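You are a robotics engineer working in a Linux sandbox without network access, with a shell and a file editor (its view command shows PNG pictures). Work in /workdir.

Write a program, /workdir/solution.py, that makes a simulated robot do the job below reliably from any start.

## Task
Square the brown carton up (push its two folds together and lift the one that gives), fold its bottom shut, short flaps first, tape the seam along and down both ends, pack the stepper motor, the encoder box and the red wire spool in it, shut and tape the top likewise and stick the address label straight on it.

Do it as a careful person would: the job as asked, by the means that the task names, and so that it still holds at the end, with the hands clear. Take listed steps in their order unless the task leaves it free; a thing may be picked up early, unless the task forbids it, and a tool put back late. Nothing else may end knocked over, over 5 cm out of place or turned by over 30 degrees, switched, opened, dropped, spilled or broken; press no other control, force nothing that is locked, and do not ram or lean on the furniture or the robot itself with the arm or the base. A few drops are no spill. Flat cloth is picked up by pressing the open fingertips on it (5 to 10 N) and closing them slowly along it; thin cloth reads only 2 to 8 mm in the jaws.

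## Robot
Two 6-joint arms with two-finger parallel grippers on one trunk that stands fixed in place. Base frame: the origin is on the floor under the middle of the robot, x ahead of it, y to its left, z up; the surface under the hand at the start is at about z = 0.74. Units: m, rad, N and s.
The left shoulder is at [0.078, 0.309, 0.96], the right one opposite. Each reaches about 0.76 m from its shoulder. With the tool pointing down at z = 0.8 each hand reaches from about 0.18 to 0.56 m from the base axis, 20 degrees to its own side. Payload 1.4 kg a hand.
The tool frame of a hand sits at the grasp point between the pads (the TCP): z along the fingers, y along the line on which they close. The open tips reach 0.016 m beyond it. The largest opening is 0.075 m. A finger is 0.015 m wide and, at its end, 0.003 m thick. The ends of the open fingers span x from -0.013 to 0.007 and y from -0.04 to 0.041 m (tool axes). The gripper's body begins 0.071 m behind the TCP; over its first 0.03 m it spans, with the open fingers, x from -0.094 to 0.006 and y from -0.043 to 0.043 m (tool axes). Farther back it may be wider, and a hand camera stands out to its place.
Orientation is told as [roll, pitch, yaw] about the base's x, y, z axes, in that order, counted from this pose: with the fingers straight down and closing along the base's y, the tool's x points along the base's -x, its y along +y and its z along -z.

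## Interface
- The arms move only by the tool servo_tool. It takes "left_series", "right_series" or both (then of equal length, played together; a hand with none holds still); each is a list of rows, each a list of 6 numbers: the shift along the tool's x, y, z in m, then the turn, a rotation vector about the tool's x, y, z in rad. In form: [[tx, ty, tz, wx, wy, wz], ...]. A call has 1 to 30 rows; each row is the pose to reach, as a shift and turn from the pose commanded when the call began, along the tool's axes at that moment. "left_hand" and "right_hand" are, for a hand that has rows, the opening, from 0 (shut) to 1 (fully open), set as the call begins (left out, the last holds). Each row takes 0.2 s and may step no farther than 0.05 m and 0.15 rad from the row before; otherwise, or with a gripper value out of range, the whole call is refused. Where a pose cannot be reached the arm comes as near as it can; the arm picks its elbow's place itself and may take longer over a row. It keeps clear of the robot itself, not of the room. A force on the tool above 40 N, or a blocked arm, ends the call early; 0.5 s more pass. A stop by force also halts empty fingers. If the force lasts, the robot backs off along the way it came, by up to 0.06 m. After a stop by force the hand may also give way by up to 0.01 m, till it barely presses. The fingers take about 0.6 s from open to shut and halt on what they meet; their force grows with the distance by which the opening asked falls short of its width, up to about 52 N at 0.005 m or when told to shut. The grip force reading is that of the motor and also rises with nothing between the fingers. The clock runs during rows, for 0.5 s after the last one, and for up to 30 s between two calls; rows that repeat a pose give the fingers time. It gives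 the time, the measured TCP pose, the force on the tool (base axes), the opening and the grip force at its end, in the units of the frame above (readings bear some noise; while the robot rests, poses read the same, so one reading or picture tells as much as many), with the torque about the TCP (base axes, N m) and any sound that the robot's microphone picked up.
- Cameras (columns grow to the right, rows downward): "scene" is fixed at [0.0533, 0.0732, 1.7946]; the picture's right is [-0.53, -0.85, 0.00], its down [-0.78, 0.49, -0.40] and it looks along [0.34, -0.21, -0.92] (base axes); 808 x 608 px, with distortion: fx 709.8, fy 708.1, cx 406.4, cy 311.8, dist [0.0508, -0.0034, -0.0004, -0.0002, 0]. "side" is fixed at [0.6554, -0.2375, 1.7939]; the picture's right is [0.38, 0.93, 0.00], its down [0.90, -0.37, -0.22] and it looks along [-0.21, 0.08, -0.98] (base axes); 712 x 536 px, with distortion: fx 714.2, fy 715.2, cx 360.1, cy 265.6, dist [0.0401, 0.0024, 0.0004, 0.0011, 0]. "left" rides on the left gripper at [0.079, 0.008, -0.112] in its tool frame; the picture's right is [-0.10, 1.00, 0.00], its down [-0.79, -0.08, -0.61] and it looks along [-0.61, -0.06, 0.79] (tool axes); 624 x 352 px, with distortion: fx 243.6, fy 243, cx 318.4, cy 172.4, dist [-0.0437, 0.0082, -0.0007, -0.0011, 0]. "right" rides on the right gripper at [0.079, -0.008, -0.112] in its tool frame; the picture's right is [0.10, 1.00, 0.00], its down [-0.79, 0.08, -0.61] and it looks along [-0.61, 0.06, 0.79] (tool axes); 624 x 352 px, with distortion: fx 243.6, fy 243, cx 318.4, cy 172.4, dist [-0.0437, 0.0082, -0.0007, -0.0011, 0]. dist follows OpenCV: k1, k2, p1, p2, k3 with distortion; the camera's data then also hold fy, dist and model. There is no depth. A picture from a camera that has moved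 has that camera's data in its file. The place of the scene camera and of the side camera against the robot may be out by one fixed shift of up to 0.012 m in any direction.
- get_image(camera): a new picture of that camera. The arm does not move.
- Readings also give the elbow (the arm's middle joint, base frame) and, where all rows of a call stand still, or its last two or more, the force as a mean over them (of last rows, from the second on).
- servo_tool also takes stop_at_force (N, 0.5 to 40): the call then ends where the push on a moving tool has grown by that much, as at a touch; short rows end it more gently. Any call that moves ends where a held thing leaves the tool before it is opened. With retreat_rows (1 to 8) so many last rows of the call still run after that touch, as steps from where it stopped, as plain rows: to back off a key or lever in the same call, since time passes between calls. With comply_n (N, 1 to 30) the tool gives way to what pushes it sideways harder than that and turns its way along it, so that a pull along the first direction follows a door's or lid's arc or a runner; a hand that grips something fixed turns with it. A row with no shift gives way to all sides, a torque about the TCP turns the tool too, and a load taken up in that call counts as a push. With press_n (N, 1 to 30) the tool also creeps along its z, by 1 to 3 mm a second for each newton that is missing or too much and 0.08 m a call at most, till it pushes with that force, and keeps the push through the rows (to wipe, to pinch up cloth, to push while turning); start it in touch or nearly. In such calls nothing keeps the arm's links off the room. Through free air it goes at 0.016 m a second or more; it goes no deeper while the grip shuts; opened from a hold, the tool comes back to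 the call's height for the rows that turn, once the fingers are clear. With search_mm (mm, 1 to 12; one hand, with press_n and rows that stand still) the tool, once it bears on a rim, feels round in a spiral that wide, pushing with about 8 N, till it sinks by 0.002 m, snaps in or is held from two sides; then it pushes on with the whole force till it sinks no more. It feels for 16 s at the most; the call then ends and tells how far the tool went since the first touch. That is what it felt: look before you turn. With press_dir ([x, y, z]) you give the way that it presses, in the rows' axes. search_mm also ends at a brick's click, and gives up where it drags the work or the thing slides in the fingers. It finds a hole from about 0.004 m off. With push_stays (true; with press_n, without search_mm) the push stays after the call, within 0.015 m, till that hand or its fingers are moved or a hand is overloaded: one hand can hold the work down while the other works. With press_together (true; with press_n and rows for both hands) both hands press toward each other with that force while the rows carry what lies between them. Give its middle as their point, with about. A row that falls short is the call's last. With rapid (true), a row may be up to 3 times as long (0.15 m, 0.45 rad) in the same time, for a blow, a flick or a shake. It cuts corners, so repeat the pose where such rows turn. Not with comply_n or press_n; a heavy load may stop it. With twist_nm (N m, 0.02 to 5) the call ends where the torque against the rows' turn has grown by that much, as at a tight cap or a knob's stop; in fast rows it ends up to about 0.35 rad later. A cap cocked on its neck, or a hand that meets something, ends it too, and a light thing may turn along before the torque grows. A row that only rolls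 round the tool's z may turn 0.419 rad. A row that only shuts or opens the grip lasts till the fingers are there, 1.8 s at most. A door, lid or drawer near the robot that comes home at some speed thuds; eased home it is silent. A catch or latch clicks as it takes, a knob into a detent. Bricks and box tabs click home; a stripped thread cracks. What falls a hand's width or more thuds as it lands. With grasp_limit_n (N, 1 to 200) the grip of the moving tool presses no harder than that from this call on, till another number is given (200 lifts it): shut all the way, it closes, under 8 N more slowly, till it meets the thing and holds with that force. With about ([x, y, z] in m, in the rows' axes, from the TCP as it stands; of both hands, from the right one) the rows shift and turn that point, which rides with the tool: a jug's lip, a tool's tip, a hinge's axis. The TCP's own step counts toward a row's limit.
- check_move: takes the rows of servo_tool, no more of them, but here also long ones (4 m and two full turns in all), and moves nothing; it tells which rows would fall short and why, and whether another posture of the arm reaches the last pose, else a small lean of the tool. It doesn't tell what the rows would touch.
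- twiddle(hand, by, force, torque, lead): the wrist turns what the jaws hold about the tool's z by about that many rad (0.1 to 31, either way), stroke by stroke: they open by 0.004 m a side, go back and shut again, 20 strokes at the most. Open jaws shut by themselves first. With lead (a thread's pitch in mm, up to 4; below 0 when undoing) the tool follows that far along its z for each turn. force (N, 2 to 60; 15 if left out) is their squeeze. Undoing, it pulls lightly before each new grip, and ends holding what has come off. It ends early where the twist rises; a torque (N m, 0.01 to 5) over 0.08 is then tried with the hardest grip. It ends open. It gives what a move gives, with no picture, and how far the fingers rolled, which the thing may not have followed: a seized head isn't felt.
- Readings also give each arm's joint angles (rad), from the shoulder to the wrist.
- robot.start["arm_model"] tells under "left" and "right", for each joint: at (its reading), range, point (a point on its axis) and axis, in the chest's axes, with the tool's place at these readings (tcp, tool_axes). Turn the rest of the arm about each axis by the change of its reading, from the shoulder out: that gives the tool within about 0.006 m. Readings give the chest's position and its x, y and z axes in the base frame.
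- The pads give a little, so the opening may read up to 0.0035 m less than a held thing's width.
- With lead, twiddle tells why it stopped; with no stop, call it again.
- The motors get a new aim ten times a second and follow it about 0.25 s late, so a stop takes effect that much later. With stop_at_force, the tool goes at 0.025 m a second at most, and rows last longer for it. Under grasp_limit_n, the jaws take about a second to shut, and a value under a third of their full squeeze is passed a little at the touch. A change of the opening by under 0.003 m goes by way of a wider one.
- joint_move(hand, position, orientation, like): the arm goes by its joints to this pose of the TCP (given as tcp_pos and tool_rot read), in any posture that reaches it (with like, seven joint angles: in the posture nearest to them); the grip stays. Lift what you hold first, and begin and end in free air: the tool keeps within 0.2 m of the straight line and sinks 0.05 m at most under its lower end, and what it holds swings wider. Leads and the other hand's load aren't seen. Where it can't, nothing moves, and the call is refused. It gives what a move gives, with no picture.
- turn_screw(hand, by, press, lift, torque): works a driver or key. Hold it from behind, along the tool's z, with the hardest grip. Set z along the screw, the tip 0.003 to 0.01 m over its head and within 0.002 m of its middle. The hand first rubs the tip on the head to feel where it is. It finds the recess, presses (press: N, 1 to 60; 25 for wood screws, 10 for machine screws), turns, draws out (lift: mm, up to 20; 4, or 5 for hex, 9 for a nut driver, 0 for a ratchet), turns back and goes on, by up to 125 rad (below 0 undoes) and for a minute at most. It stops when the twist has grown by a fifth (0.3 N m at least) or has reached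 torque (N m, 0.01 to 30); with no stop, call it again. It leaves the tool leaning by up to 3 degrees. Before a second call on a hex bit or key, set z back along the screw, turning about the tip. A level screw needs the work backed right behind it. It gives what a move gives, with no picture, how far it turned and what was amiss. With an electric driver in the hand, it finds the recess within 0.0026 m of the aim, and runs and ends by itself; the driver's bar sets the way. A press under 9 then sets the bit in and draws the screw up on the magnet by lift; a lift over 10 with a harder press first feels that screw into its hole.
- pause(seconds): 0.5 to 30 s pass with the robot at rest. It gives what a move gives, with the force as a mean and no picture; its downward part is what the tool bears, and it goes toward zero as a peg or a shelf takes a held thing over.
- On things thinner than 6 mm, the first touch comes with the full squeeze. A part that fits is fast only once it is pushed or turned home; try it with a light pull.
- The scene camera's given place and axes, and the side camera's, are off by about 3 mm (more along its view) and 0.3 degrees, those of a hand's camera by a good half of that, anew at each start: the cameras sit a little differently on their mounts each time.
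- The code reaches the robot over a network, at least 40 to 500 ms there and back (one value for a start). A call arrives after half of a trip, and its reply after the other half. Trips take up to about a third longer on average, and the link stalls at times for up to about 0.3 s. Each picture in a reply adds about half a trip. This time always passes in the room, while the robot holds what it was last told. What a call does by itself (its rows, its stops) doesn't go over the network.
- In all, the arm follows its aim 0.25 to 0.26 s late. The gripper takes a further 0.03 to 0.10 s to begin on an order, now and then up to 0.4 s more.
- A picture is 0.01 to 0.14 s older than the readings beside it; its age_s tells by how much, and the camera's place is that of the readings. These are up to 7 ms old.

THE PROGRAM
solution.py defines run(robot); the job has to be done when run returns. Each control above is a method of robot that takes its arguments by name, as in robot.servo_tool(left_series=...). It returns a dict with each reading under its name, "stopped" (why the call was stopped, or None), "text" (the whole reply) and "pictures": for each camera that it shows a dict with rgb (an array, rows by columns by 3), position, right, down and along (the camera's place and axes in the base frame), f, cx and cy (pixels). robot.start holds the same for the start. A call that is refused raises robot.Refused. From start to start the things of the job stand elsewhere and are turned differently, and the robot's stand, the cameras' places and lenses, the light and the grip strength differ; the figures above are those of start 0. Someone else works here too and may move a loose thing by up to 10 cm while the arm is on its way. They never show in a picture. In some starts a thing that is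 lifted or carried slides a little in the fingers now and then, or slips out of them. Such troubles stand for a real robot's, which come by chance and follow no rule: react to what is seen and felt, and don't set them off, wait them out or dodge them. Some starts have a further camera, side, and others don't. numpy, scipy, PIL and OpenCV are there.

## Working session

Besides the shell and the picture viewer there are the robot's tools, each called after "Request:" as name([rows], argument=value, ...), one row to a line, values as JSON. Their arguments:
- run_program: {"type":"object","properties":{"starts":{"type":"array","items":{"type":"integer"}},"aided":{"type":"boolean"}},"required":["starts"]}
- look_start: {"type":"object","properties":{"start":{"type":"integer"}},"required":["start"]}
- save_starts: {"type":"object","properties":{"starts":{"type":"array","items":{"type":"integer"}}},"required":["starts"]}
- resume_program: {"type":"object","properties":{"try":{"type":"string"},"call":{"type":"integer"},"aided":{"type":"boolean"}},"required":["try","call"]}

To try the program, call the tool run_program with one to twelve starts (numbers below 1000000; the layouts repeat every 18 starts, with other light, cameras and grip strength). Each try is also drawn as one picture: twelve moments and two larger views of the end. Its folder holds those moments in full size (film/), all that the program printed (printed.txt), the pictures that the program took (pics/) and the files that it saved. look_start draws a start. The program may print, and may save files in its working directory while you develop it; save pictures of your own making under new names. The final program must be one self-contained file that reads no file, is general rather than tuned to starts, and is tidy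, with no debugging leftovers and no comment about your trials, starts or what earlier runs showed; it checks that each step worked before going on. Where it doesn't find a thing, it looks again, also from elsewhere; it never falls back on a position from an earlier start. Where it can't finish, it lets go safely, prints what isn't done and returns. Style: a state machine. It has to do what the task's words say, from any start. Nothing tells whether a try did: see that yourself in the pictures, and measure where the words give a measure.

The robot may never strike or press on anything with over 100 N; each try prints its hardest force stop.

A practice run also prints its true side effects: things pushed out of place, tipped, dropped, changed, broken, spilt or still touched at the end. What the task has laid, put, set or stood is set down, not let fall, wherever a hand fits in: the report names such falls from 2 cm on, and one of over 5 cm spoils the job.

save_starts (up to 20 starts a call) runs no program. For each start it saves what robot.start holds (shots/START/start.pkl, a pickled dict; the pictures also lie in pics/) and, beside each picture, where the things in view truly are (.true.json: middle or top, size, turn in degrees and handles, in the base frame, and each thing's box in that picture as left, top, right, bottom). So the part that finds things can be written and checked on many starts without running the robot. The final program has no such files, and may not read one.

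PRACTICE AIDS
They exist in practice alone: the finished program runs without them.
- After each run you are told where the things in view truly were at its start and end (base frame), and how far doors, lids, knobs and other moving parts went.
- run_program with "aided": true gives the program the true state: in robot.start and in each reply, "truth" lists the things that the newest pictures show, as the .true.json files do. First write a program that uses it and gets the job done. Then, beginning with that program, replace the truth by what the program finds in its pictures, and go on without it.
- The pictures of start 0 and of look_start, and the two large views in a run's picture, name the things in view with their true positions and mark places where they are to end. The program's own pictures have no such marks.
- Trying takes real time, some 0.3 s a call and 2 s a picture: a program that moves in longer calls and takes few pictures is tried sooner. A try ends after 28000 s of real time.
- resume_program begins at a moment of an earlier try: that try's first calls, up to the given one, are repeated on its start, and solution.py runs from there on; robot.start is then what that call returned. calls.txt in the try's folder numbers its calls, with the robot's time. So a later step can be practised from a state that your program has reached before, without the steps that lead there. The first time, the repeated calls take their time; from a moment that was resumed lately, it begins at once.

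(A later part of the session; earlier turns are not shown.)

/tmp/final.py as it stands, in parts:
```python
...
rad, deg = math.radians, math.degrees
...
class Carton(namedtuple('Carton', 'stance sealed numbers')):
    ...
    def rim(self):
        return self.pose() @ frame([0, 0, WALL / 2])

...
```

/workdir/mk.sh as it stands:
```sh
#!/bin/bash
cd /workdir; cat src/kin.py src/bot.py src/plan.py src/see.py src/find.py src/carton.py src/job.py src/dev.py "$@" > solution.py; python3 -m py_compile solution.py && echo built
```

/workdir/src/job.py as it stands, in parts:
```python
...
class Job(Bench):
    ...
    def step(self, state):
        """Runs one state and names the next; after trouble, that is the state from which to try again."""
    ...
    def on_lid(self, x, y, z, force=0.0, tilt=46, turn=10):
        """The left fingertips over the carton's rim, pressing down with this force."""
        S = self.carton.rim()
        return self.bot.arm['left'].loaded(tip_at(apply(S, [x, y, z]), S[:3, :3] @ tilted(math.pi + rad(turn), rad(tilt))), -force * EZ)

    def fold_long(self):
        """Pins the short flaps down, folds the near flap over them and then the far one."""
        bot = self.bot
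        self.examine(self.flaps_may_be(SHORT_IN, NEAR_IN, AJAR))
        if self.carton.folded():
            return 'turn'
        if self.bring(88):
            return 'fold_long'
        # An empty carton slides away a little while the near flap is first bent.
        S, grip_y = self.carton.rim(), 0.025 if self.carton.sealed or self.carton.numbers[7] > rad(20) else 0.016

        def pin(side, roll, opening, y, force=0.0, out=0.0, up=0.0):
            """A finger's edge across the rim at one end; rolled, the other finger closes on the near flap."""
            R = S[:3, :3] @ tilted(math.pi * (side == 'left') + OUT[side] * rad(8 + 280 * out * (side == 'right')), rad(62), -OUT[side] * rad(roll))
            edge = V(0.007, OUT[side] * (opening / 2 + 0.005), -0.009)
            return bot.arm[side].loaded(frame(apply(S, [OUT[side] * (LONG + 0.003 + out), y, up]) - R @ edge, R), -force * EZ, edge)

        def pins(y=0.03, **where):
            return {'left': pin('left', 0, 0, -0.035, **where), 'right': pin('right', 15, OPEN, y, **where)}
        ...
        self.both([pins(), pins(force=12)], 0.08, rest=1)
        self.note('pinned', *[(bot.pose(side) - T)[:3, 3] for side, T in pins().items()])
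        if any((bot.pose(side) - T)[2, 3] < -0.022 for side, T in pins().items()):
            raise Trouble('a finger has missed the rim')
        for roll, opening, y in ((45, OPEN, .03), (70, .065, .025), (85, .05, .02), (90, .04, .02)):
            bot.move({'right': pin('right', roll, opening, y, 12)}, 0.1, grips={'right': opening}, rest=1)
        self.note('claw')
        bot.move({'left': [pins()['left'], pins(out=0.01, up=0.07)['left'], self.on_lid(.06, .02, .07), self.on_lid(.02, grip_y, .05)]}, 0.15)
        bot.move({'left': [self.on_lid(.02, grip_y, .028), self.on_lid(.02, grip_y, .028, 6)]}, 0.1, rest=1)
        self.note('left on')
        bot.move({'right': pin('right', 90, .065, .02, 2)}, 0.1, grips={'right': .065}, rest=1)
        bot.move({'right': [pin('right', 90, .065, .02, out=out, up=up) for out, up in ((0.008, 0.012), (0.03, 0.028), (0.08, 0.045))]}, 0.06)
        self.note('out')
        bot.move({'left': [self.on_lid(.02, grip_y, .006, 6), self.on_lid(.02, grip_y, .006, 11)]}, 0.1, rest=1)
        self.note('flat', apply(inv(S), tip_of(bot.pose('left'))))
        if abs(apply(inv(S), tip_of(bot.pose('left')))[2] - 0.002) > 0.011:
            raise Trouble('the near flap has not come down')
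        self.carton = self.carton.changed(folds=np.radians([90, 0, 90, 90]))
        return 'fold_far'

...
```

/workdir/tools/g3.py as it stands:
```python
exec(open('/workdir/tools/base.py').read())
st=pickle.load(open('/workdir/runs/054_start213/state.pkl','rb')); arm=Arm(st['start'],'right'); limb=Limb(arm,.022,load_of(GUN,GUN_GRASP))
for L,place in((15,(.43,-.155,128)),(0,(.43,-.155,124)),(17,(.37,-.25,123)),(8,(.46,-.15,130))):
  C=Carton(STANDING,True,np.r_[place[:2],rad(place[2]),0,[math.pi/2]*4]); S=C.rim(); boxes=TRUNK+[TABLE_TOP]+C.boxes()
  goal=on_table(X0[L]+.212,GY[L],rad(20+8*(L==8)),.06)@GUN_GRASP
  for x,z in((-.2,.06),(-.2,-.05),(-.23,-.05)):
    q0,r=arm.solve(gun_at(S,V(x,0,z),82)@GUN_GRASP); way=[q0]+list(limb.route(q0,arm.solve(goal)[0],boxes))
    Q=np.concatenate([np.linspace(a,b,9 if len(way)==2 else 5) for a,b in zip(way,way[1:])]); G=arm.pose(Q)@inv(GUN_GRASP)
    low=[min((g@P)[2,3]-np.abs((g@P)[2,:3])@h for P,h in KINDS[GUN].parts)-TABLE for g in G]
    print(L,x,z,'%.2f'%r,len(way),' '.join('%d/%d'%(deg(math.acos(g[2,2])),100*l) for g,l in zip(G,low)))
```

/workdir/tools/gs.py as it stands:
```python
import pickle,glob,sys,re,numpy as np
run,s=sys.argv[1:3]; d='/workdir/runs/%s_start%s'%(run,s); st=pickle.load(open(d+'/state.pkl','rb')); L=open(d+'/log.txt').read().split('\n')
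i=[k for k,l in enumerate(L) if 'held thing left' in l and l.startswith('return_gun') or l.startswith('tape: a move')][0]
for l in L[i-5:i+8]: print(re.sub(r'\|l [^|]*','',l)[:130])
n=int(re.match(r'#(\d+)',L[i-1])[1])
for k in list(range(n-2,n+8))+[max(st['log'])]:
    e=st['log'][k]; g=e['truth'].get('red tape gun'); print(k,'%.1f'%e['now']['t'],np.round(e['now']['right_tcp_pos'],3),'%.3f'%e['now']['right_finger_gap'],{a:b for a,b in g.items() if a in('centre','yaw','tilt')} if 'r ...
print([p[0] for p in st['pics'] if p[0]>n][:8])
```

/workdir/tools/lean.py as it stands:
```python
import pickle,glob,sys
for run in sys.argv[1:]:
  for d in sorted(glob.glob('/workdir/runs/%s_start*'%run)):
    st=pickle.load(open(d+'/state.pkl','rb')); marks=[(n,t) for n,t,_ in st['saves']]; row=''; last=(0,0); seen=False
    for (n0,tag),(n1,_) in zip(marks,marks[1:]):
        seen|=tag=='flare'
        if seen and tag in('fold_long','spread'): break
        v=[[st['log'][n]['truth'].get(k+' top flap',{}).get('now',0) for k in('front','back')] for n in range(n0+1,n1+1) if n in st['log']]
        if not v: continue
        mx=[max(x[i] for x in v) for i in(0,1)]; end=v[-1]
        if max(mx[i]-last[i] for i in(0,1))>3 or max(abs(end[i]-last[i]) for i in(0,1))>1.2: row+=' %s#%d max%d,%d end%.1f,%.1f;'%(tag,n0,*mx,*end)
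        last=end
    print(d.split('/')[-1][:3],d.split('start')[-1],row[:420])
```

```bash
cd /workdir && python3 tools/fl.py 054 051 | grep " bot " | sed 's/|pinn.*|claw/|claw/' | cut -c1-150 | sort | awk 'NR<=8 || NR%2==0'; python3 tools/fl.py 054 | grep " top " | sed 's/|pinn.*|claw/|claw/' | cut -c1-150 | head -3
```

```text
BAD 051 110 bot y90 |claw 66 (0,-8,1) |left 67 (0,-14,0) L26,40,17 |out 36 (-8,-38,-7) |flat 36 (-11,-47,-7)
BAD 054 203 bot y87 |claw 33 (20,-39,3) |left 46 (17,-26,15) L2,21,48 |out 39 (19,-6,23) |flat 71 (19,18,25)
BAD 054 203 bot y90 |claw -1 (13,10,-5) |left -1 (13,9,-5) L16,21,-5 |out -1 (14,7,-6) |flat -1 (20,15,-4)
BAD 054 207 bot y90 |claw 67 (0,-11,3) |left 67 (0,-18,1) L8,40,40 |out 36 (-15,-47,-6) |flat 36 (-15,-54,-8)
BAD 054 210 bot y86 |claw 65 (0,-10,3) |left 65 (0,-24,-1) L14,50,24 |out 54 (-2,-29,-1) |flat 35 (-3,-34,1)
BAD 054 213 bot y89 |claw 67 (1,-9,2) |left 67 (1,-17,0) L20,41,24 |out 37 (-12,-43,-4) |flat 36 (-13,-52,-4)
OK  051 108 bot y87 |claw 69 (0,-6,1) |left 70 (0,-8,1) L14,37,45 |out 70 (0,-7,1) |flat 90 (0,-4,1)
OK  051 109 bot y88 |claw 65 (0,-10,2) |left 66 (-1,-16,0) L11,50,34 |out 65 (-1,-16,0) |flat 90 (-1,-14,0)
OK  051 111 bot y90 |claw 68 (0,-5,0) |left 68 (0,-6,0) L16,33,29 |out 69 (0,-6,0) |flat 90 (0,-2,0)
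OK  051 113 bot y88 |claw 69 (0,-5,0) |left 69 (0,-7,0) L17,34,31 |out 71 (0,-7,0) |flat 90 (0,-5,0)
OK  051 115 bot y90 |claw 68 (-2,-10,0) |left 71 (-2,-10,0) L22,32,24 |out 72 (-3,-9,0) |flat 90 (-3,-6,0)
OK  051 120 bot y90 |claw 68 (0,-7,0) |left 70 (-1,-9,0) L14,33,31 |out 71 (-2,-8,1) |flat 90 (-2,-4,1)
OK  051 125 bot y89 |claw 67 (0,-6,0) |left 70 (0,-7,0) L12,35,36 |out 70 (0,-6,0) |flat 90 (0,-2,0)
OK  054 203 bot y88 |claw 70 (0,-3,0) |left 72 (0,-3,0) L13,30,29 |out 72 (0,-3,0) |flat 90 (0,-1,0)
OK  054 207 bot y84 |claw 72 (0,-1,0) |left 73 (-5,-1,0) L12,29,38 |out 73 (-5,-1,0) |flat 90 (-5,0,0)
OK  054 210 bot y86 |claw 70 (0,-1,0) |left 71 (0,-2,0) L13,23,31 |out 72 (0,-2,0) |flat 90 (0,0,0)
OK  054 213 bot y85 |claw 71 (0,0,0) |left 72 (0,-1,0) L20,27,26 |out 72 (0,-1,0) |flat 90 (0,0,0)
OK  054 216 bot y91 |claw 68 (0,-8,2) |left 69 (0,-10,2) L21,36,45 |out 70 (-1,-10,2) |flat 90 (-1,-7,2)
OK  054 204 top y91 |claw 69 (0,0,0) |left 69 (0,0,0) L29,24,19 |out 70 (0,0,0) |flat 90 (0,0,0)
OK  054 207 top y91 |claw 69 (0,0,0) |left 70 (0,0,0) L5,31,43 |out 70 (0,0,0) |flat 90 (0,0,0)
OK  054 209 top y91 |claw 67 (5,0,-1) |left 69 (5,0,-1) L11,27,32 |out 69 (5,0,-1) |flat 90 (5,0,-1)
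```

```bash
cd /workdir && python3 - <<'E'
p='src/job.py'; s=open(p).read()
def rep(a,b):
    global s
    assert s.count(a)==1,(a,s.count(a)); s=s.replace(a,b)
rep("        S, grip_y = self.carton.rim(), 0.025 if self.carton.sealed or self.carton.numbers[7] > rad(20) else 0.016\n",
    "        grip_y, hold = (0.025, 6) if self.carton.sealed or self.carton.numbers[7] > rad(20) else (0.012, 9)\n        S = self.carton.rim()\n")
rep("self.on_lid(.02, grip_y, .028, 6)]","self.on_lid(.02, grip_y, .028, hold)]")
rep("[self.on_lid(.02, grip_y, .006, 6), self.on_lid(.02, grip_y, .006, 11)]","[self.on_lid(.02, grip_y, .006, hold), self.on_lid(.02, grip_y, .006, 11)]")
open(p,'w').write(s)
E
./mk.sh exp/a2.py; for n in 8 3; do (python3 tools/sim.py $n > /tmp/sim$n.txt 2>&1 &) ; done; sleep 140; for n in 8 3; do grep -o "CLAMP [^;]*" /tmp/sim$n.txt; grep -c "== " /tmp/sim$n.txt; tail -3 /tmp/sim$n.txt | cut -c1-300; done; python3 final.py; python3 -c "import ast;ast.parse(open('solution.py').read())"; wc solution.py
```

```text
built
44
== #406 t=942 None
== #406 t=942 end
real 91 s, sim 942
43
== #389 t=915 None
== #389 t=915 end
real 89 s, sim 915
undefined set()
2223 lines, longest 167 over 150: 14
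  2222  15406 122272 solution.py
```

Request:
run_program(starts=[227,228,229,230,231,232,233,234,235,236,237,238])

```text
start 227: the program ran to its end; ended at 1543 s after 722 calls; force stops 0; side effects: none; picture: runs/055_start227/film.png
truly, at the start (base frame, m): brown carton middle [0.315, -0.195, 0.742], turned 0.0 degrees; stepper motor middle [0.415, -0.026, 0.77], turned 58.0 degrees; brown carton inside top [0.315, -0.235, 0.823], turned 0.0 degrees; encoder box middle [0.273, 0.139, 0.762], turned -104.0 degrees; red wire spool middle [0.32, 0.009, 0.759], turned -23.0 degrees; address label middle [0.483, 0.118, 0.815], turned -77.0 degrees; brown carton left wall middle [0.285, -0.195, 0.748], turned to 2.0 degrees (shut 90.0, open 0.0); brown carton left bottom flap middle [0.284, -0.277, 0.748], turned to 0.0 degrees (shut 90.0, open 0.0); brown carton front bottom flap middle [0.314, -0.282, 0.742], turned to 0.1 degrees (shut 90.0, open 0.0); brown carton left top flap middle [0.286, -0.113, 0.748], turned to 0.0 degrees (shut 90.0, open 0.0); brown carton front top flap middle [0.316, -0.109, 0.742], turned to 0.0 degrees (shut 90.0, open 0.0); brown carton back wall middle [0.475, -0.197, 0.751], turned to 178.0 degrees (shut 90.0, open 0.0); brown carton back bottom flap middle [0.474, -0.283, 0.751], turned to 0.0 degrees (shut 90.0, open 0.0); brown carton back top flap middle [0.476, -0.11, 0.751], turned to 0.0 degrees (shut 90.0, open 0.0); brown carton right bottom flap middle [0.504, -0.279, 0.745], turned to 0.0 degrees (shut 90.0, open 0.0); brown carton right top flap middle [0.506, -0.114, 0.745], turned to 0.3 degrees (shut 90.0, open 0.0)
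truly, at the end (base frame, m): brown carton middle [0.459, -0.153, 0.787], turned -89.0 degrees; stepper motor middle [0.364, -0.085, 0.777], turned -89.0 degrees; brown carton inside top [0.377, -0.155, 0.748], turned -89.0 degrees; encoder box middle [0.368, -0.225, 0.77], turned -79.0 degrees; red wire spool middle [0.231, 0.198, 0.759], turned -13.0 degrees; address label middle [0.483, 0.118, 0.815], turned -77.0 degrees; brown carton right top flap middle [0.382, -0.296, 0.86], turned to -41.4 degrees (shut 90.0, open 0.0); red tape gun middle [0.393, -0.569, 0.769], turned 9.0 degrees; brown carton right wall middle [0.38, -0.27, 0.787], turned to 87.6 degrees (shut 90.0, open 0.0); brown carton back top flap middle [0.296, -0.163, 0.874], turned to 0.6 degrees (shut 90.0, open 0.0); brown carton right bottom flap middle [0.377, -0.229, 0.746], turned to 89.9 degrees (shut 90.0, open 0.0); brown carton back wall middle [0.296, -0.163, 0.787], turned to 92.4 degrees (shut 90.0, open 0.0); brown carton front top flap middle [0.458, -0.153, 0.874], turned to 1.4 degrees (shut 90.0, open 0.0); brown carton back bottom flap middle [0.336, -0.162, 0.742], turned to 90.1 degrees (shut 90.0, open 0.0)
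truly, parts that move: brown carton left wall turns from 90 (shut) to 0 (open) degrees: 2 at the start, 2 to 135 on the way, 87.6 at the end; brown carton left bottom flap turns from 90 (shut) to 0 (open) degrees: 0 at the start, 0 to 129.1 on the way, 89.8 at the end; brown carton front bottom flap turns from 90 (shut) to 0 (open) degrees: 0.1 at the start, 0.1 to 90.3 on the way, 90.2 at the end; brown carton left top flap turns from 90 (shut) to 0 (open) degrees: 0 at the start, -75.3 to 0.5 on the way, -37.3 at the end; brown carton front top flap turns from 90 (shut) to 0 (open) degrees: 0 at the start, -3.6 to 1.6 on the way, 1.4 at the end; brown carton back wall turns from 90 (shut) to 0 (open) degrees: 178 at the start, 45 to 178 on the way, 92.4 at the end; brown carton back bottom flap turns from 90 (shut) to 0 (open) degrees: 0 at the start, 0 to 90.3 on the way, 90.1 at the end; brown carton back top flap turns from 90 (shut) to 0 (open) degrees: 0 at the start, -0.4 to 4.3 on the way, 0.6 at the end
make_room: the red wire spool was not gripped
make_room: a move ended early: stopped in row 5 (left hand): the held thing left the tool; the commanded pose is now the measured one
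make_room: the red wire spool is no longer where it was seen
pack: a move ended early: out of reach
drawing back: a move ended early: out of reach
drawing back: a move ended early: out of reach
pack: the red wire spool is no longer where it was seen
pack: a move ended early: out of reach
pack: a move ended early: out of reach
pack: the red wire spool is no longer where it was seen
pack: a move ended early: out of reach
pack: the red wire spool is no longer where it was seen
pack: a move ended early: out of reach
pack: a move ended early: out of reach
pack: a move ended early: out of reach
pack: the red wire spool is no longer where it was seen
pack: a move ended early: out of reach
pack: the red wire spool is no longer where it was seen
pack: a move ended early: out of reach
pack: the red wire spool is no longer where it was seen
pack: a move ended early: out of reach
pack: the red wire spool is no longer where it was seen
pack: a move ended early: out of reach
pack: the red wire spool is no longer where it was seen
pack: a move ended early: out of reach
pack: the red wire spool is no longer where it was seen
pack: a move ended early: out of reach
Not done: the step "pack", and all that follows it.

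start 228: the program ran to its end; ended at 1033 s after 490 calls; force stops 0; side effects: none; picture: runs/055_start228/film.png
truly, at the start (base frame, m): brown carton middle [0.402, -0.271, 0.742], turned -92.0 degrees; stepper motor middle [0.625, -0.117, 0.77], turned -54.0 degrees; brown carton inside top [0.363, -0.27, 0.823], turned -92.0 degrees; encoder box middle [0.34, 0.026, 0.762], turned -14.0 degrees; red wire spool middle [0.429, -0.054, 0.759], turned 79.0 degrees; address label middle [0.569, 0.0, 0.815], turned -69.0 degrees; brown carton left bottom flap middle [0.321, -0.238, 0.748], turned to 0.0 degrees (shut 90.0, open 0.0); brown carton front bottom flap middle [0.316, -0.268, 0.742], turned to 0.0 degrees (shut 90.0, open 0.0); brown carton left wall middle [0.403, -0.241, 0.748], turned to 2.0 degrees (shut 90.0, open 0.0); brown carton back bottom flap middle [0.311, -0.428, 0.751], turned to 0.0 degrees (shut 90.0, open 0.0); brown carton left top flap middle [0.486, -0.243, 0.748], turned to 0.0 degrees (shut 90.0, open 0.0); brown carton back wall middle [0.397, -0.431, 0.751], turned to 178.0 degrees (shut 90.0, open 0.0); brown carton front top flap middle [0.489, -0.274, 0.742], turned to 0.0 degrees (shut 90.0, open 0.0); brown carton back top flap middle [0.483, -0.433, 0.751], turned to 0.0 degrees (shut 90.0, open 0.0)
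truly, at the end (base frame, m): brown carton middle [0.497, -0.185, 0.787], turned -55.0 degrees; stepper motor middle [0.39, -0.172, 0.777], turned -19.0 degrees; brown carton inside top [0.429, -0.231, 0.748], turned -55.0 degrees; encoder box middle [0.462, -0.294, 0.77], turned -48.0 degrees; red wire spool middle [0.428, -0.225, 0.764], turned -61.0 degrees; address label middle [0.448, -0.196, 0.835], turned -148.0 degrees; brown carton back wall middle [0.366, -0.283, 0.787], turned to 92.4 degrees (shut 90.0, open 0.0); brown carton back top flap middle [0.399, -0.26, 0.833], turned to 89.9 degrees (shut 90.0, open 0.0); brown carton right top flap middle [0.47, -0.294, 0.829], turned to 89.9 degrees (shut 90.0, open 0.0); brown carton right wall middle [0.495, -0.326, 0.787], turned to 87.6 degrees (shut 90.0, open 0.0); brown carton back bottom flap middle [0.399, -0.26, 0.742], turned to 90.0 degrees (shut 90.0, open 0.0); red tape gun middle [0.493, -0.669, 0.769], turned 14.0 degrees; brown carton left top flap middle [0.392, -0.175, 0.829], turned to 89.9 degrees (shut 90.0, open 0.0); brown carton front top flap middle [0.463, -0.208, 0.833], turned to 90.2 degrees (shut 90.0, open 0.0); brown carton left wall middle [0.368, -0.142, 0.787], turned to 87.6 degrees (shut 90.0, open 0.0); brown carton left bottom flap middle [0.392, -0.175, 0.745], turned to 89.7 degrees (shut 90.0, open 0.0)
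truly, parts that move: brown carton left bottom flap turns from 90 (shut) to 0 (open) degrees: 0 at the start, 0 to 132 on the way, 89.7 at the end; brown carton front bottom flap turns from 90 (shut) to 0 (open) degrees: 0 at the start, 0 to 90.3 on the way, 90 at the end; brown carton left wall turns from 90 (shut) to 0 (open) degrees: 2 at the start, 2 to 135 on the way, 87.6 at the end; brown carton back bottom flap turns from 90 (shut) to 0 (open) degrees: 0 at the start, 0 to 90.3 on the way, 90 at the end; brown carton left top flap turns from 90 (shut) to 0 (open) degrees: 0 at the start, -75.1 to 116.8 on the way, 89.9 at the end; brown carton back wall turns from 90 (shut) to 0 (open) degrees: 178 at the start, 45 to 178 on the way, 92.4 at the end; brown carton front top flap turns from 90 (shut) to 0 (open) degrees: 0 at the start, -3.6 to 90.3 on the way, 90.2 at the end; brown carton back top flap turns from 90 (shut) to 0 (open) degrees: 0 at the start, 0 to 90.3 on the way, 89.9 at the end

start 229: the program ran to its end; ended at 1241 s after 556 calls; force stops 0; side effects: none; picture: runs/055_start229/film.png
truly, at the start (base frame, m): brown carton middle [0.411, -0.183, 0.742], turned -87.0 degrees; stepper motor middle [0.516, 0.013, 0.77], turned -65.0 degrees; brown carton inside top [0.371, -0.185, 0.823], turned -87.0 degrees; encoder box middle [0.559, 0.105, 0.762], turned 74.0 degrees; red wire spool middle [0.399, 0.015, 0.759], turned -20.0 degrees; address label middle [0.663, -0.031, 0.815], turned -88.0 degrees; brown carton left bottom flap middle [0.327, -0.158, 0.748], turned to 0.0 degrees (shut 90.0, open 0.0); brown carton front bottom flap middle [0.325, -0.188, 0.742], turned to 0.0 degrees (shut 90.0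, open 0.0); brown carton back bottom flap middle [0.334, -0.348, 0.751], turned to 0.0 degrees (shut 90.0, open 0.0); brown carton left wall middle [0.409, -0.153, 0.748], turned to 2.0 degrees (shut 90.0, open 0.0); brown carton back wall middle [0.421, -0.342, 0.751], turned to 178.0 degrees (shut 90.0, open 0.0); brown carton right bottom flap middle [0.34, -0.377, 0.745], turned to -0.0 degrees (shut 90.0, open 0.0); brown carton right wall middle [0.422, -0.373, 0.745], turned to 2.0 degrees (shut 90.0, open 0.0); brown carton left top flap middle [0.491, -0.148, 0.748], turned to 0.0 degrees (shut 90.0, open 0.0); brown carton front top flap middle [0.497, -0.178, 0.742], turned to 0.0 degrees (shut 90.0, open 0.0); brown carton back top flap middle [0.507, -0.337, 0.751], turned to 0.0 degrees (shut 90.0, open 0.0)
truly, at the end (base frame, m): brown carton middle [0.472, -0.187, 0.787], turned -56.0 degrees; stepper motor middle [0.369, -0.178, 0.777], turned 24.0 degrees; brown carton inside top [0.404, -0.234, 0.748], turned -56.0 degrees; encoder box middle [0.435, -0.299, 0.77], turned 135.0 degrees; red wire spool middle [0.403, -0.228, 0.764], turned 117.0 degrees; address label middle [0.423, -0.19, 0.835], turned -145.0 degrees; brown carton back top flap middle [0.374, -0.262, 0.833], turned to 89.9 degrees (shut 90.0, open 0.0); brown carton back wall middle [0.341, -0.285, 0.787], turned to 92.4 degrees (shut 90.0, open 0.0); brown carton right top flap middle [0.445, -0.296, 0.829], turned to 89.9 degrees (shut 90.0, open 0.0); brown carton right wall middle [0.47, -0.328, 0.787], turned to 87.6 degrees (shut 90.0, open 0.0); brown carton back bottom flap middle [0.374, -0.262, 0.742], turned to 90.0 degrees (shut 90.0, open 0.0); brown carton front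 top flap middle [0.438, -0.21, 0.833], turned to 90.2 degrees (shut 90.0, open 0.0); brown carton left top flap middle [0.367, -0.177, 0.829], turned to 89.9 degrees (shut 90.0, open 0.0); red tape gun middle [0.542, -0.618, 0.769], turned 20.0 degrees; brown carton left wall middle [0.343, -0.144, 0.787], turned to 87.6 degrees (shut 90.0, open 0.0); brown carton left bottom flap middle [0.367, -0.177, 0.745], turned to 89.7 degrees (shut 90.0, open 0.0)
truly, parts that move: brown carton left bottom flap turns from 90 (shut) to 0 (open) degrees: 0 at the start, 0 to 128.9 on the way, 89.7 at the end; brown carton front bottom flap turns from 90 (shut) to 0 (open) degrees: 0 at the start, -1.5 to 90.3 on the way, 90 at the end; brown carton back bottom flap turns from 90 (shut) to 0 (open) degrees: 0 at the start, -1.5 to 90.3 on the way, 90 at the end; brown carton left wall turns from 90 (shut) to 0 (open) degrees: 2 at the start, 2 to 135 on the way, 87.6 at the end; brown carton back wall turns from 90 (shut) to 0 (open) degrees: 178 at the start, 45 to 178 on the way, 92.4 at the end; brown carton right bottom flap turns from 90 (shut) to 0 (open) degrees: -0 at the start, -0.1 to 137.5 on the way, 89.7 at the end; brown carton right wall turns from 90 (shut) to 0 (open) degrees: 2 at the start, 2 to 135 on the way, 87.6 at the end; brown carton left top flap turns from 90 (shut) to 0 (open) degrees: 0 at the start, -76.8 to 114.2 on the way, 89.9 at the end
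return_gun: a move ended early: stopped in row 2 (right hand): the held thing left the tool; the commanded pose is now the measured one
pack: the encoder box was not gripped

start 230: the program ran to its end; ended at 1212 s after 530 calls; force stops 0; side effects: none; picture: runs/055_start230/film.png
truly, at the start (base frame, m): brown carton middle [0.404, -0.212, 0.742], turned -76.0 degrees; stepper motor middle [0.295, -0.048, 0.77], turned -112.0 degrees; brown carton inside top [0.366, -0.222, 0.823], turned -76.0 degrees; encoder box middle [0.304, 0.111, 0.762], turned -91.0 degrees; red wire spool middle [0.437, 0.042, 0.759], turned 90.0 degrees; address label middle [0.542, 0.061, 0.815], turned -74.0 degrees; brown carton left bottom flap middle [0.317, -0.203, 0.748], turned to 0.0 degrees (shut 90.0, open 0.0); brown carton front bottom flap middle [0.321, -0.233, 0.742], turned to 0.0 degrees (shut 90.0, open 0.0); brown carton left wall middle [0.397, -0.183, 0.748], turned to 2.0 degrees (shut 90.0, open 0.0); brown carton left top flap middle [0.477, -0.163, 0.748], turned to 0.0 degrees (shut 90.0, open 0.0); brown carton front top flap middle [0.488, -0.192, 0.742], turned to 0.0 degrees (shut 90.0, open 0.0); brown carton back bottom flap middle [0.359, -0.388, 0.751], turned to 0.0 degrees (shut 90.0, open 0.0); brown carton back wall middle [0.443, -0.368, 0.751], turned to 178.0 degrees (shut 90.0, open 0.0); brown carton right bottom flap middle [0.37, -0.417, 0.745], turned to -0.0 degrees (shut 90.0, open 0.0); brown carton right wall middle [0.45, -0.397, 0.745], turned to 2.0 degrees (shut 90.0, open 0.0); brown carton back top flap middle [0.527, -0.347, 0.751], turned to 0.0 degrees (shut 90.0, open 0.0)
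truly, at the end (base frame, m): brown carton middle [0.5, -0.108, 0.787], turned -54.0 degrees; stepper motor middle [0.395, -0.096, 0.777], turned 115.0 degrees; brown carton inside top [0.434, -0.156, 0.748], turned -54.0 degrees; encoder box middle [0.469, -0.221, 0.77], turned -45.0 degrees; red wire spool middle [0.431, -0.151, 0.764], turned -57.0 degrees; address label middle [0.454, -0.118, 0.835], turned -148.0 degrees; red tape gun middle [0.45, -0.621, 0.769], turned 11.0 degrees; brown carton back wall middle [0.372, -0.21, 0.787], turned to 92.4 degrees (shut 90.0, open 0.0); brown carton back top flap middle [0.405, -0.186, 0.833], turned to 89.9 degrees (shut 90.0, open 0.0); brown carton right top flap middle [0.477, -0.217, 0.829], turned to 90.0 degrees (shut 90.0, open 0.0); brown carton right wall middle [0.502, -0.249, 0.787], turned to 87.6 degrees (shut 90.0, open 0.0); brown carton back bottom flap middle [0.405, -0.186, 0.742], turned to 90.0 degrees (shut 90.0, open 0.0); brown carton front top flap middle [0.467, -0.132, 0.833], turned to 90.2 degrees (shut 90.0, open 0.0); brown carton left top flap middle [0.396, -0.1, 0.829], turned to 90.0 degrees (shut 90.0, open 0.0)
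truly, parts that move: brown carton left bottom flap turns from 90 (shut) to 0 (open) degrees: 0 at the start, 0 to 127.5 on the way, 89.7 at the end; brown carton front bottom flap turns from 90 (shut) to 0 (open) degrees: 0 at the start, 0 to 90.3 on the way, 90 at the end; brown carton left wall turns from 90 (shut) to 0 (open) degrees: 2 at the start, 2 to 135 on the way, 87.6 at the end; brown carton left top flap turns from 90 (shut) to 0 (open) degrees: 0 at the start, -71.7 to 117 on the way, 90 at the end; brown carton front top flap turns from 90 (shut) to 0 (open) degrees: 0 at the start, -2.7 to 90.3 on the way, 90.2 at the end; brown carton back bottom flap turns from 90 (shut) to 0 (open) degrees: 0 at the start, 0 to 90.3 on the way, 90 at the end; brown carton back wall turns from 90 (shut) to 0 (open) degrees: 178 at the start, 45 to 178 on the way, 92.4 at the end; brown carton right bottom flap turns from 90 (shut) to 0 (open) degrees: -0 at the start, -0 to 138.5 on the way, 89.7 at the end

start 231: the program ran to its end; ended at 1318 s after 594 calls; force stops 0; side effects: none; picture: runs/055_start231/film.png
truly, at the start (base frame, m): brown carton middle [0.423, -0.207, 0.742], turned -78.0 degrees; stepper motor middle [0.668, -0.087, 0.77], turned 89.0 degrees; brown carton inside top [0.384, -0.215, 0.823], turned -78.0 degrees; encoder box middle [0.528, -0.014, 0.762], turned -158.0 degrees; red wire spool middle [0.417, 0.067, 0.759], turned -119.0 degrees; address label middle [0.631, 0.049, 0.815], turned -76.0 degrees; brown carton left bottom flap middle [0.336, -0.194, 0.748], turned to 0.0 degrees (shut 90.0, open 0.0); brown carton front bottom flap middle [0.339, -0.224, 0.742], turned to 0.0 degrees (shut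 90.0, open 0.0); brown carton left wall middle [0.417, -0.177, 0.748], turned to 2.0 degrees (shut 90.0, open 0.0); brown carton back bottom flap middle [0.371, -0.381, 0.751], turned to 0.0 degrees (shut 90.0, open 0.0); brown carton back wall middle [0.456, -0.363, 0.751], turned to 178.0 degrees (shut 90.0, open 0.0); brown carton right bottom flap middle [0.381, -0.409, 0.745], turned to -0.0 degrees (shut 90.0, open 0.0); brown carton left top flap middle [0.498, -0.16, 0.748], turned to 0.0 degrees (shut 90.0, open 0.0); brown carton front top flap middle [0.508, -0.189, 0.742], turned to 0.0 degrees (shut 90.0, open 0.0); brown carton right wall middle [0.462, -0.393, 0.745], turned to 2.0 degrees (shut 90.0, open 0.0); brown carton back top flap middle [0.54, -0.345, 0.751], turned to 0.0 degrees (shut 90.0, open 0.0)
truly, at the end (base frame, m): brown carton middle [0.503, -0.103, 0.787], turned -54.0 degrees; stepper motor middle [0.406, -0.084, 0.777], turned -155.0 degrees; brown carton inside top [0.437, -0.151, 0.748], turned -54.0 degrees; encoder box middle [0.469, -0.21, 0.77], turned 136.0 degrees; red wire spool middle [0.434, -0.146, 0.764], turned 44.0 degrees; address label middle [0.451, -0.111, 0.835], turned -149.0 degrees; brown carton back wall middle [0.375, -0.205, 0.787], turned to 92.4 degrees (shut 90.0, open 0.0); brown carton back top flap middle [0.408, -0.181, 0.833], turned to 90.0 degrees (shut 90.0, open 0.0); brown carton right top flap middle [0.48, -0.212, 0.829], turned to 90.0 degrees (shut 90.0, open 0.0); red tape gun middle [0.556, -0.617, 0.769], turned 21.0 degrees; brown carton right wall middle [0.505, -0.244, 0.787], turned to 87.6 degrees (shut 90.0, open 0.0); brown carton back bottom flap middle [0.408, -0.181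, 0.742], turned to 90.0 degrees (shut 90.0, open 0.0); brown carton front top flap middle [0.47, -0.127, 0.833], turned to 90.2 degrees (shut 90.0, open 0.0); brown carton left top flap middle [0.398, -0.095, 0.829], turned to 90.0 degrees (shut 90.0, open 0.0)
truly, parts that move: brown carton left bottom flap turns from 90 (shut) to 0 (open) degrees: 0 at the start, 0 to 128.9 on the way, 89.7 at the end; brown carton front bottom flap turns from 90 (shut) to 0 (open) degrees: 0 at the start, -0.2 to 90.3 on the way, 90 at the end; brown carton left wall turns from 90 (shut) to 0 (open) degrees: 2 at the start, 2 to 135 on the way, 87.6 at the end; brown carton back bottom flap turns from 90 (shut) to 0 (open) degrees: 0 at the start, -0.6 to 90.3 on the way, 90 at the end; brown carton back wall turns from 90 (shut) to 0 (open) degrees: 178 at the start, 45 to 178 on the way, 92.4 at the end; brown carton right bottom flap turns from 90 (shut) to 0 (open) degrees: -0 at the start, -0 to 138.7 on the way, 89.7 at the end; brown carton left top flap turns from 90 (shut) to 0 (open) degrees: 0 at the start, -74.9 to 117.4 on the way, 90 at the end; brown carton front top flap turns from 90 (shut) to 0 (open) degrees: 0 at the start, -2.7 to 90.3 on the way, 90.2 at the end
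pack: a move ended early: stopped in row 5 (left hand): the held thing left the tool; the commanded pose is now the measured one
tape: a move ended early: stopped in row 13 (right hand): the held thing left the tool; the commanded pose is now the measured one

start 232: the program ran to its end; ended at 930 s after 453 calls; force stops 2, the hardest at 40 N; side effects: none; picture: runs/055_start232/film.png
truly, at the start (base frame, m): brown carton middle [0.563, -0.174, 0.742], turned -110.0 degrees; stepper motor middle [0.453, 0.028, 0.77], turned 120.0 degrees; brown carton inside top [0.526, -0.16, 0.823], turned -110.0 degrees; encoder box middle [0.33, -0.117, 0.762], turned -124.0 degrees; red wire spool middle [0.346, 0.133, 0.759], turned 94.0 degrees; address label middle [0.58, 0.056, 0.815], turned -61.0 degrees; brown carton back bottom flap middle [0.428, -0.295, 0.751], turned to 0.0 degrees (shut 90.0, open 0.0); brown carton front bottom flap middle [0.482, -0.145, 0.742], turned to 0.0 degrees (shut 90.0, open 0.0); brown carton left bottom flap middle [0.496, -0.118, 0.748], turned to 0.0 degrees (shut 90.0, open 0.0); brown carton right bottom flap middle [0.422, -0.325, 0.745], turned to -0.0 degrees (shut 90.0, open 0.0); brown carton back wall middle [0.509, -0.324, 0.751], turned to 178.0 degrees (shut 90.0, open 0.0); brown carton left wall middle [0.574, -0.145, 0.748], turned to 2.0 degrees (shut 90.0, open 0.0); brown carton right wall middle [0.499, -0.353, 0.745], turned to 2.0 degrees (shut 90.0, open 0.0); brown carton back top flap middle [0.591, -0.353, 0.751], turned to 0.0 degrees (shut 90.0, open 0.0); brown carton left top flap middle [0.651, -0.173, 0.748], turned to 0.0 degrees (shut 90.0, open 0.0); brown carton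 front top flap middle [0.645, -0.203, 0.742], turned to 0.0 degrees (shut 90.0, open 0.0)
truly, at the end (base frame, m): brown carton middle [0.498, -0.115, 0.787], turned -56.0 degrees; stepper motor middle [0.386, -0.092, 0.777], turned -158.0 degrees; brown carton inside top [0.43, -0.161, 0.748], turned -56.0 degrees; encoder box middle [0.458, -0.225, 0.77], turned 134.0 degrees; red wire spool middle [0.424, -0.153, 0.764], turned 130.0 degrees; address label middle [0.58, 0.056, 0.815], turned -61.0 degrees; red tape gun middle [0.499, -0.571, 0.769], turned -49.0 degrees; brown carton back top flap middle [0.389, -0.189, 0.858], turned to 51.8 degrees (shut 90.0, open 0.0); brown carton back wall middle [0.362, -0.207, 0.787], turned to 90.2 degrees (shut 90.0, open 0.0); brown carton right top flap middle [0.47, -0.22, 0.831], turned to 87.3 degrees (shut 90.0, open 0.0); brown carton right wall middle [0.493, -0.254, 0.787], turned to 89.8 degrees (shut 90.0, open 0.0); brown carton back bottom flap middle [0.396, -0.184, 0.742], turned to 90.0 degrees (shut 90.0, open 0.0); brown carton front top flap middle [0.472, -0.133, 0.859], turned to 49.9 degrees (shut 90.0, open 0.0); brown carton left top flap middle [0.39, -0.102, 0.831], turned to 87.2 degrees (shut 90.0, open 0.0)
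truly, parts that move: brown carton back bottom flap turns from 90 (shut) to 0 (open) degrees: 0 at the start, -1.7 to 90.3 on the way, 90 at the end; brown carton front bottom flap turns from 90 (shut) to 0 (open) degrees: 0 at the start, -1.5 to 90.3 on the way, 90 at the end; brown carton left bottom flap turns from 90 (shut) to 0 (open) degrees: 0 at the start, 0 to 128.4 on the way, 89.7 at the end; brown carton right bottom flap turns from 90 (shut) to 0 (open) degrees: -0 at the start, -0 to 137.3 on the way, 89.7 at the end; brown carton back wall turns from 90 (shut) to 0 (open) degrees: 178 at the start, 45 to 178 on the way, 90.2 at the end; brown carton left wall turns from 90 (shut) to 0 (open) degrees: 2 at the start, 2 to 135 on the way, 89.8 at the end; brown carton right wall turns from 90 (shut) to 0 (open) degrees: 2 at the start, 2 to 135 on the way, 89.8 at the end; brown carton back top flap turns from 90 (shut) to 0 (open) degrees: 0 at the start, -0.7 to 90.3 on the way, 51.8 at the end
return_gun: a move ended early: stopped in row 30 (right hand): the held thing left the tool; the commanded pose is now the measured one
pack: the stepper motor is no longer where it was seen
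take_gun: a pose is out of reach
take_gun: a pose is out of reach
take_gun: a pose is out of reach
take_gun: a pose is out of reach
take_gun: a pose is out of reach
take_gun: a pose is out of reach
take_gun: a pose is out of reach
take_gun: a pose is out of reach
Not done: the step "take gun", and all that follows it.

start 233: the program ran to its end; ended at 1100 s after 541 calls; force stops 0; side effects: none; picture: runs/055_start233/film.png
truly, at the start (base frame, m): brown carton middle [0.433, -0.271, 0.742], turned -92.0 degrees; stepper motor middle [0.468, -0.033, 0.77], turned 161.0 degrees; brown carton inside top [0.393, -0.269, 0.823], turned -92.0 degrees; encoder box middle [0.378, -0.033, 0.762], turned 1.0 degrees; red wire spool middle [0.334, -0.102, 0.759], turned -93.0 degrees; address label middle [0.565, 0.02, 0.815], turned -101.0 degrees; brown carton front bottom flap middle [0.347, -0.268, 0.742], turned to 0.0 degrees (shut 90.0, open 0.0); brown carton left bottom flap middle [0.352, -0.238, 0.748], turned to 0.0 degrees (shut 90.0, open 0.0); brown carton back bottom flap middle [0.341, -0.428, 0.751], turned to 0.0 degrees (shut 90.0, open 0.0); brown carton right bottom flap middle [0.344, -0.458, 0.745], turned to -0.0 degrees (shut 90.0, open 0.0); brown carton left wall middle [0.434, -0.241, 0.748], turned to 2.0 degrees (shut 90.0, open 0.0); brown carton back wall middle [0.427, -0.431, 0.751], turned to 178.0 degrees (shut 90.0, open 0.0); brown carton right wall middle [0.426, -0.461, 0.745], turned to 2.0 degrees (shut 90.0, open 0.0); brown carton left top flap middle [0.516, -0.244, 0.748], turned to 0.0 degrees (shut 90.0, open 0.0); brown carton front top flap middle [0.519, -0.274, 0.742], turned to 0.0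 degrees (shut 90.0, open 0.0); brown carton back top flap middle [0.514, -0.434, 0.751], turned to 0.0 degrees (shut 90.0, open 0.0)
truly, at the end (base frame, m): brown carton middle [0.369, -0.203, 0.787], turned -55.0 degrees; stepper motor middle [0.393, -0.097, 0.777], turned -159.0 degrees; brown carton inside top [0.436, -0.156, 0.827], turned -55.0 degrees; encoder box middle [0.466, -0.215, 0.77], turned -46.0 degrees; red wire spool middle [0.429, -0.149, 0.764], turned 5.0 degrees; address label middle [0.452, -0.116, 0.835], turned -148.0 degrees; red tape gun middle [0.448, -0.671, 0.769], turned 12.0 degrees; brown carton front bottom flap middle [0.402, -0.179, 0.833], turned to 90.2 degrees (shut 90.0, open 0.0); brown carton right bottom flap middle [0.477, -0.214, 0.829], turned to 89.9 degrees (shut 90.0, open 0.0); brown carton right wall middle [0.5, -0.247, 0.787], turned to 89.8 degrees (shut 90.0, open 0.0); brown carton front top flap middle [0.402, -0.179, 0.742], turned to 90.0 degrees (shut 90.0, open 0.0)
truly, parts that move: brown carton front bottom flap turns from 90 (shut) to 0 (open) degrees: 0 at the start, 0 to 90.3 on the way, 90.2 at the end; brown carton left bottom flap turns from 90 (shut) to 0 (open) degrees: 0 at the start, -79 to 115.9 on the way, 89.9 at the end; brown carton back bottom flap turns from 90 (shut) to 0 (open) degrees: 0 at the start, -3.2 to 90.3 on the way, 90.2 at the end; brown carton right bottom flap turns from 90 (shut) to 0 (open) degrees: -0 at the start, -78.9 to 114.5 on the way, 89.9 at the end; brown carton left wall turns from 90 (shut) to 0 (open) degrees: 2 at the start, 2 to 135 on the way, 89.8 at the end; brown carton back wall turns from 90 (shut) to 0 (open) degrees: 178 at the start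, 45 to 178 on the way, 90.2 at the end; brown carton right wall turns from 90 (shut) to 0 (open) degrees: 2 at the start, 2 to 135 on the way, 89.8 at the end; brown carton left top flap turns from 90 (shut) to 0 (open) degrees: 0 at the start, 0 to 130.3 on the way, 89.7 at the end

start 234: the program ran to its end; ended at 1141 s after 497 calls; force stops 0; side effects: none; picture: runs/055_start234/film.png
truly, at the start (base frame, m): brown carton middle [0.403, -0.182, 0.742], turned -102.0 degrees; stepper motor middle [0.262, 0.188, 0.77], turned -16.0 degrees; brown carton inside top [0.364, -0.174, 0.823], turned -102.0 degrees; encoder box middle [0.319, 0.038, 0.762], turned -28.0 degrees; red wire spool middle [0.429, 0.018, 0.759], turned 152.0 degrees; address label middle [0.541, 0.103, 0.815], turned -97.0 degrees; brown carton left bottom flap middle [0.328, -0.136, 0.748], turned to 0.0 degrees (shut 90.0, open 0.0); brown carton left wall middle [0.409, -0.152, 0.748], turned to 2.0 degrees (shut 90.0, open 0.0); brown carton front bottom flap middle [0.318, -0.164, 0.742], turned to 0.0 degrees (shut 90.0, open 0.0); brown carton left top flap middle [0.49, -0.169, 0.748], turned to 0.0 degrees (shut 90.0, open 0.0); brown carton back bottom flap middle [0.286, -0.321, 0.751], turned to 0.0 degrees (shut 90.0, open 0.0); brown carton front top flap middle [0.487, -0.199, 0.742], turned to 0.0 degrees (shut 90.0, open 0.0); brown carton back wall middle [0.371, -0.338, 0.751], turned to 178.0 degrees (shut 90.0, open 0.0); brown carton right bottom flap middle [0.284, -0.351, 0.745], turned to -0.0 degrees (shut 90.0, open 0.0); brown carton right wall middle [0.365, -0.368, 0.745], turned to 2.0 degrees (shut 90.0, open 0.0); brown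 carton back top flap middle [0.455, -0.356, 0.751], turned to 0.0 degrees (shut 90.0, open 0.0)
truly, at the end (base frame, m): brown carton middle [0.506, -0.116, 0.787], turned -56.0 degrees; stepper motor middle [0.403, -0.102, 0.777], turned 23.0 degrees; brown carton inside top [0.438, -0.162, 0.748], turned -56.0 degrees; encoder box middle [0.468, -0.219, 0.77], turned -44.0 degrees; red wire spool middle [0.436, -0.156, 0.764], turned -79.0 degrees; address label middle [0.454, -0.124, 0.835], turned -147.0 degrees; red tape gun middle [0.459, -0.57, 0.769], turned 13.0 degrees; brown carton back wall middle [0.372, -0.211, 0.787], turned to 91.3 degrees (shut 90.0, open 0.0); brown carton back top flap middle [0.406, -0.188, 0.833], turned to 89.9 degrees (shut 90.0, open 0.0); brown carton right top flap middle [0.478, -0.223, 0.829], turned to 89.9 degrees (shut 90.0, open 0.0); brown carton right wall middle [0.501, -0.256, 0.787], turned to 88.7 degrees (shut 90.0, open 0.0); brown carton back bottom flap middle [0.406, -0.188, 0.742], turned to 90.0 degrees (shut 90.0, open 0.0); brown carton front top flap middle [0.472, -0.139, 0.833], turned to 90.2 degrees (shut 90.0, open 0.0); brown carton left top flap middle [0.399, -0.104, 0.829], turned to 89.9 degrees (shut 90.0, open 0.0)
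truly, parts that move: brown carton left bottom flap turns from 90 (shut) to 0 (open) degrees: 0 at the start, 0 to 127.7 on the way, 89.7 at the end; brown carton left wall turns from 90 (shut) to 0 (open) degrees: 2 at the start, 2 to 135 on the way, 88.7 at the end; brown carton front bottom flap turns from 90 (shut) to 0 (open) degrees: 0 at the start, 0 to 90.3 on the way, 90 at the end; brown carton left top flap turns from 90 (shut) to 0 (open) degrees: 0 at the start, -74.7 to 114.9 on the way, 89.9 at the end; brown carton back bottom flap turns from 90 (shut) to 0 (open) degrees: 0 at the start, 0 to 90.3 on the way, 90 at the end; brown carton front top flap turns from 90 (shut) to 0 (open) degrees: 0 at the start, -3.1 to 90.3 on the way, 90.2 at the end; brown carton back wall turns from 90 (shut) to 0 (open) degrees: 178 at the start, 45 to 178 on the way, 91.3 at the end; brown carton right bottom flap turns from 90 (shut) to 0 (open) degrees: -0 at the start, -0 to 138.1 on the way, 89.7 at the end

start 235: the program ran to its end; ended at 1105 s after 530 calls; force stops 0; side effects: none; picture: runs/055_start235/film.png
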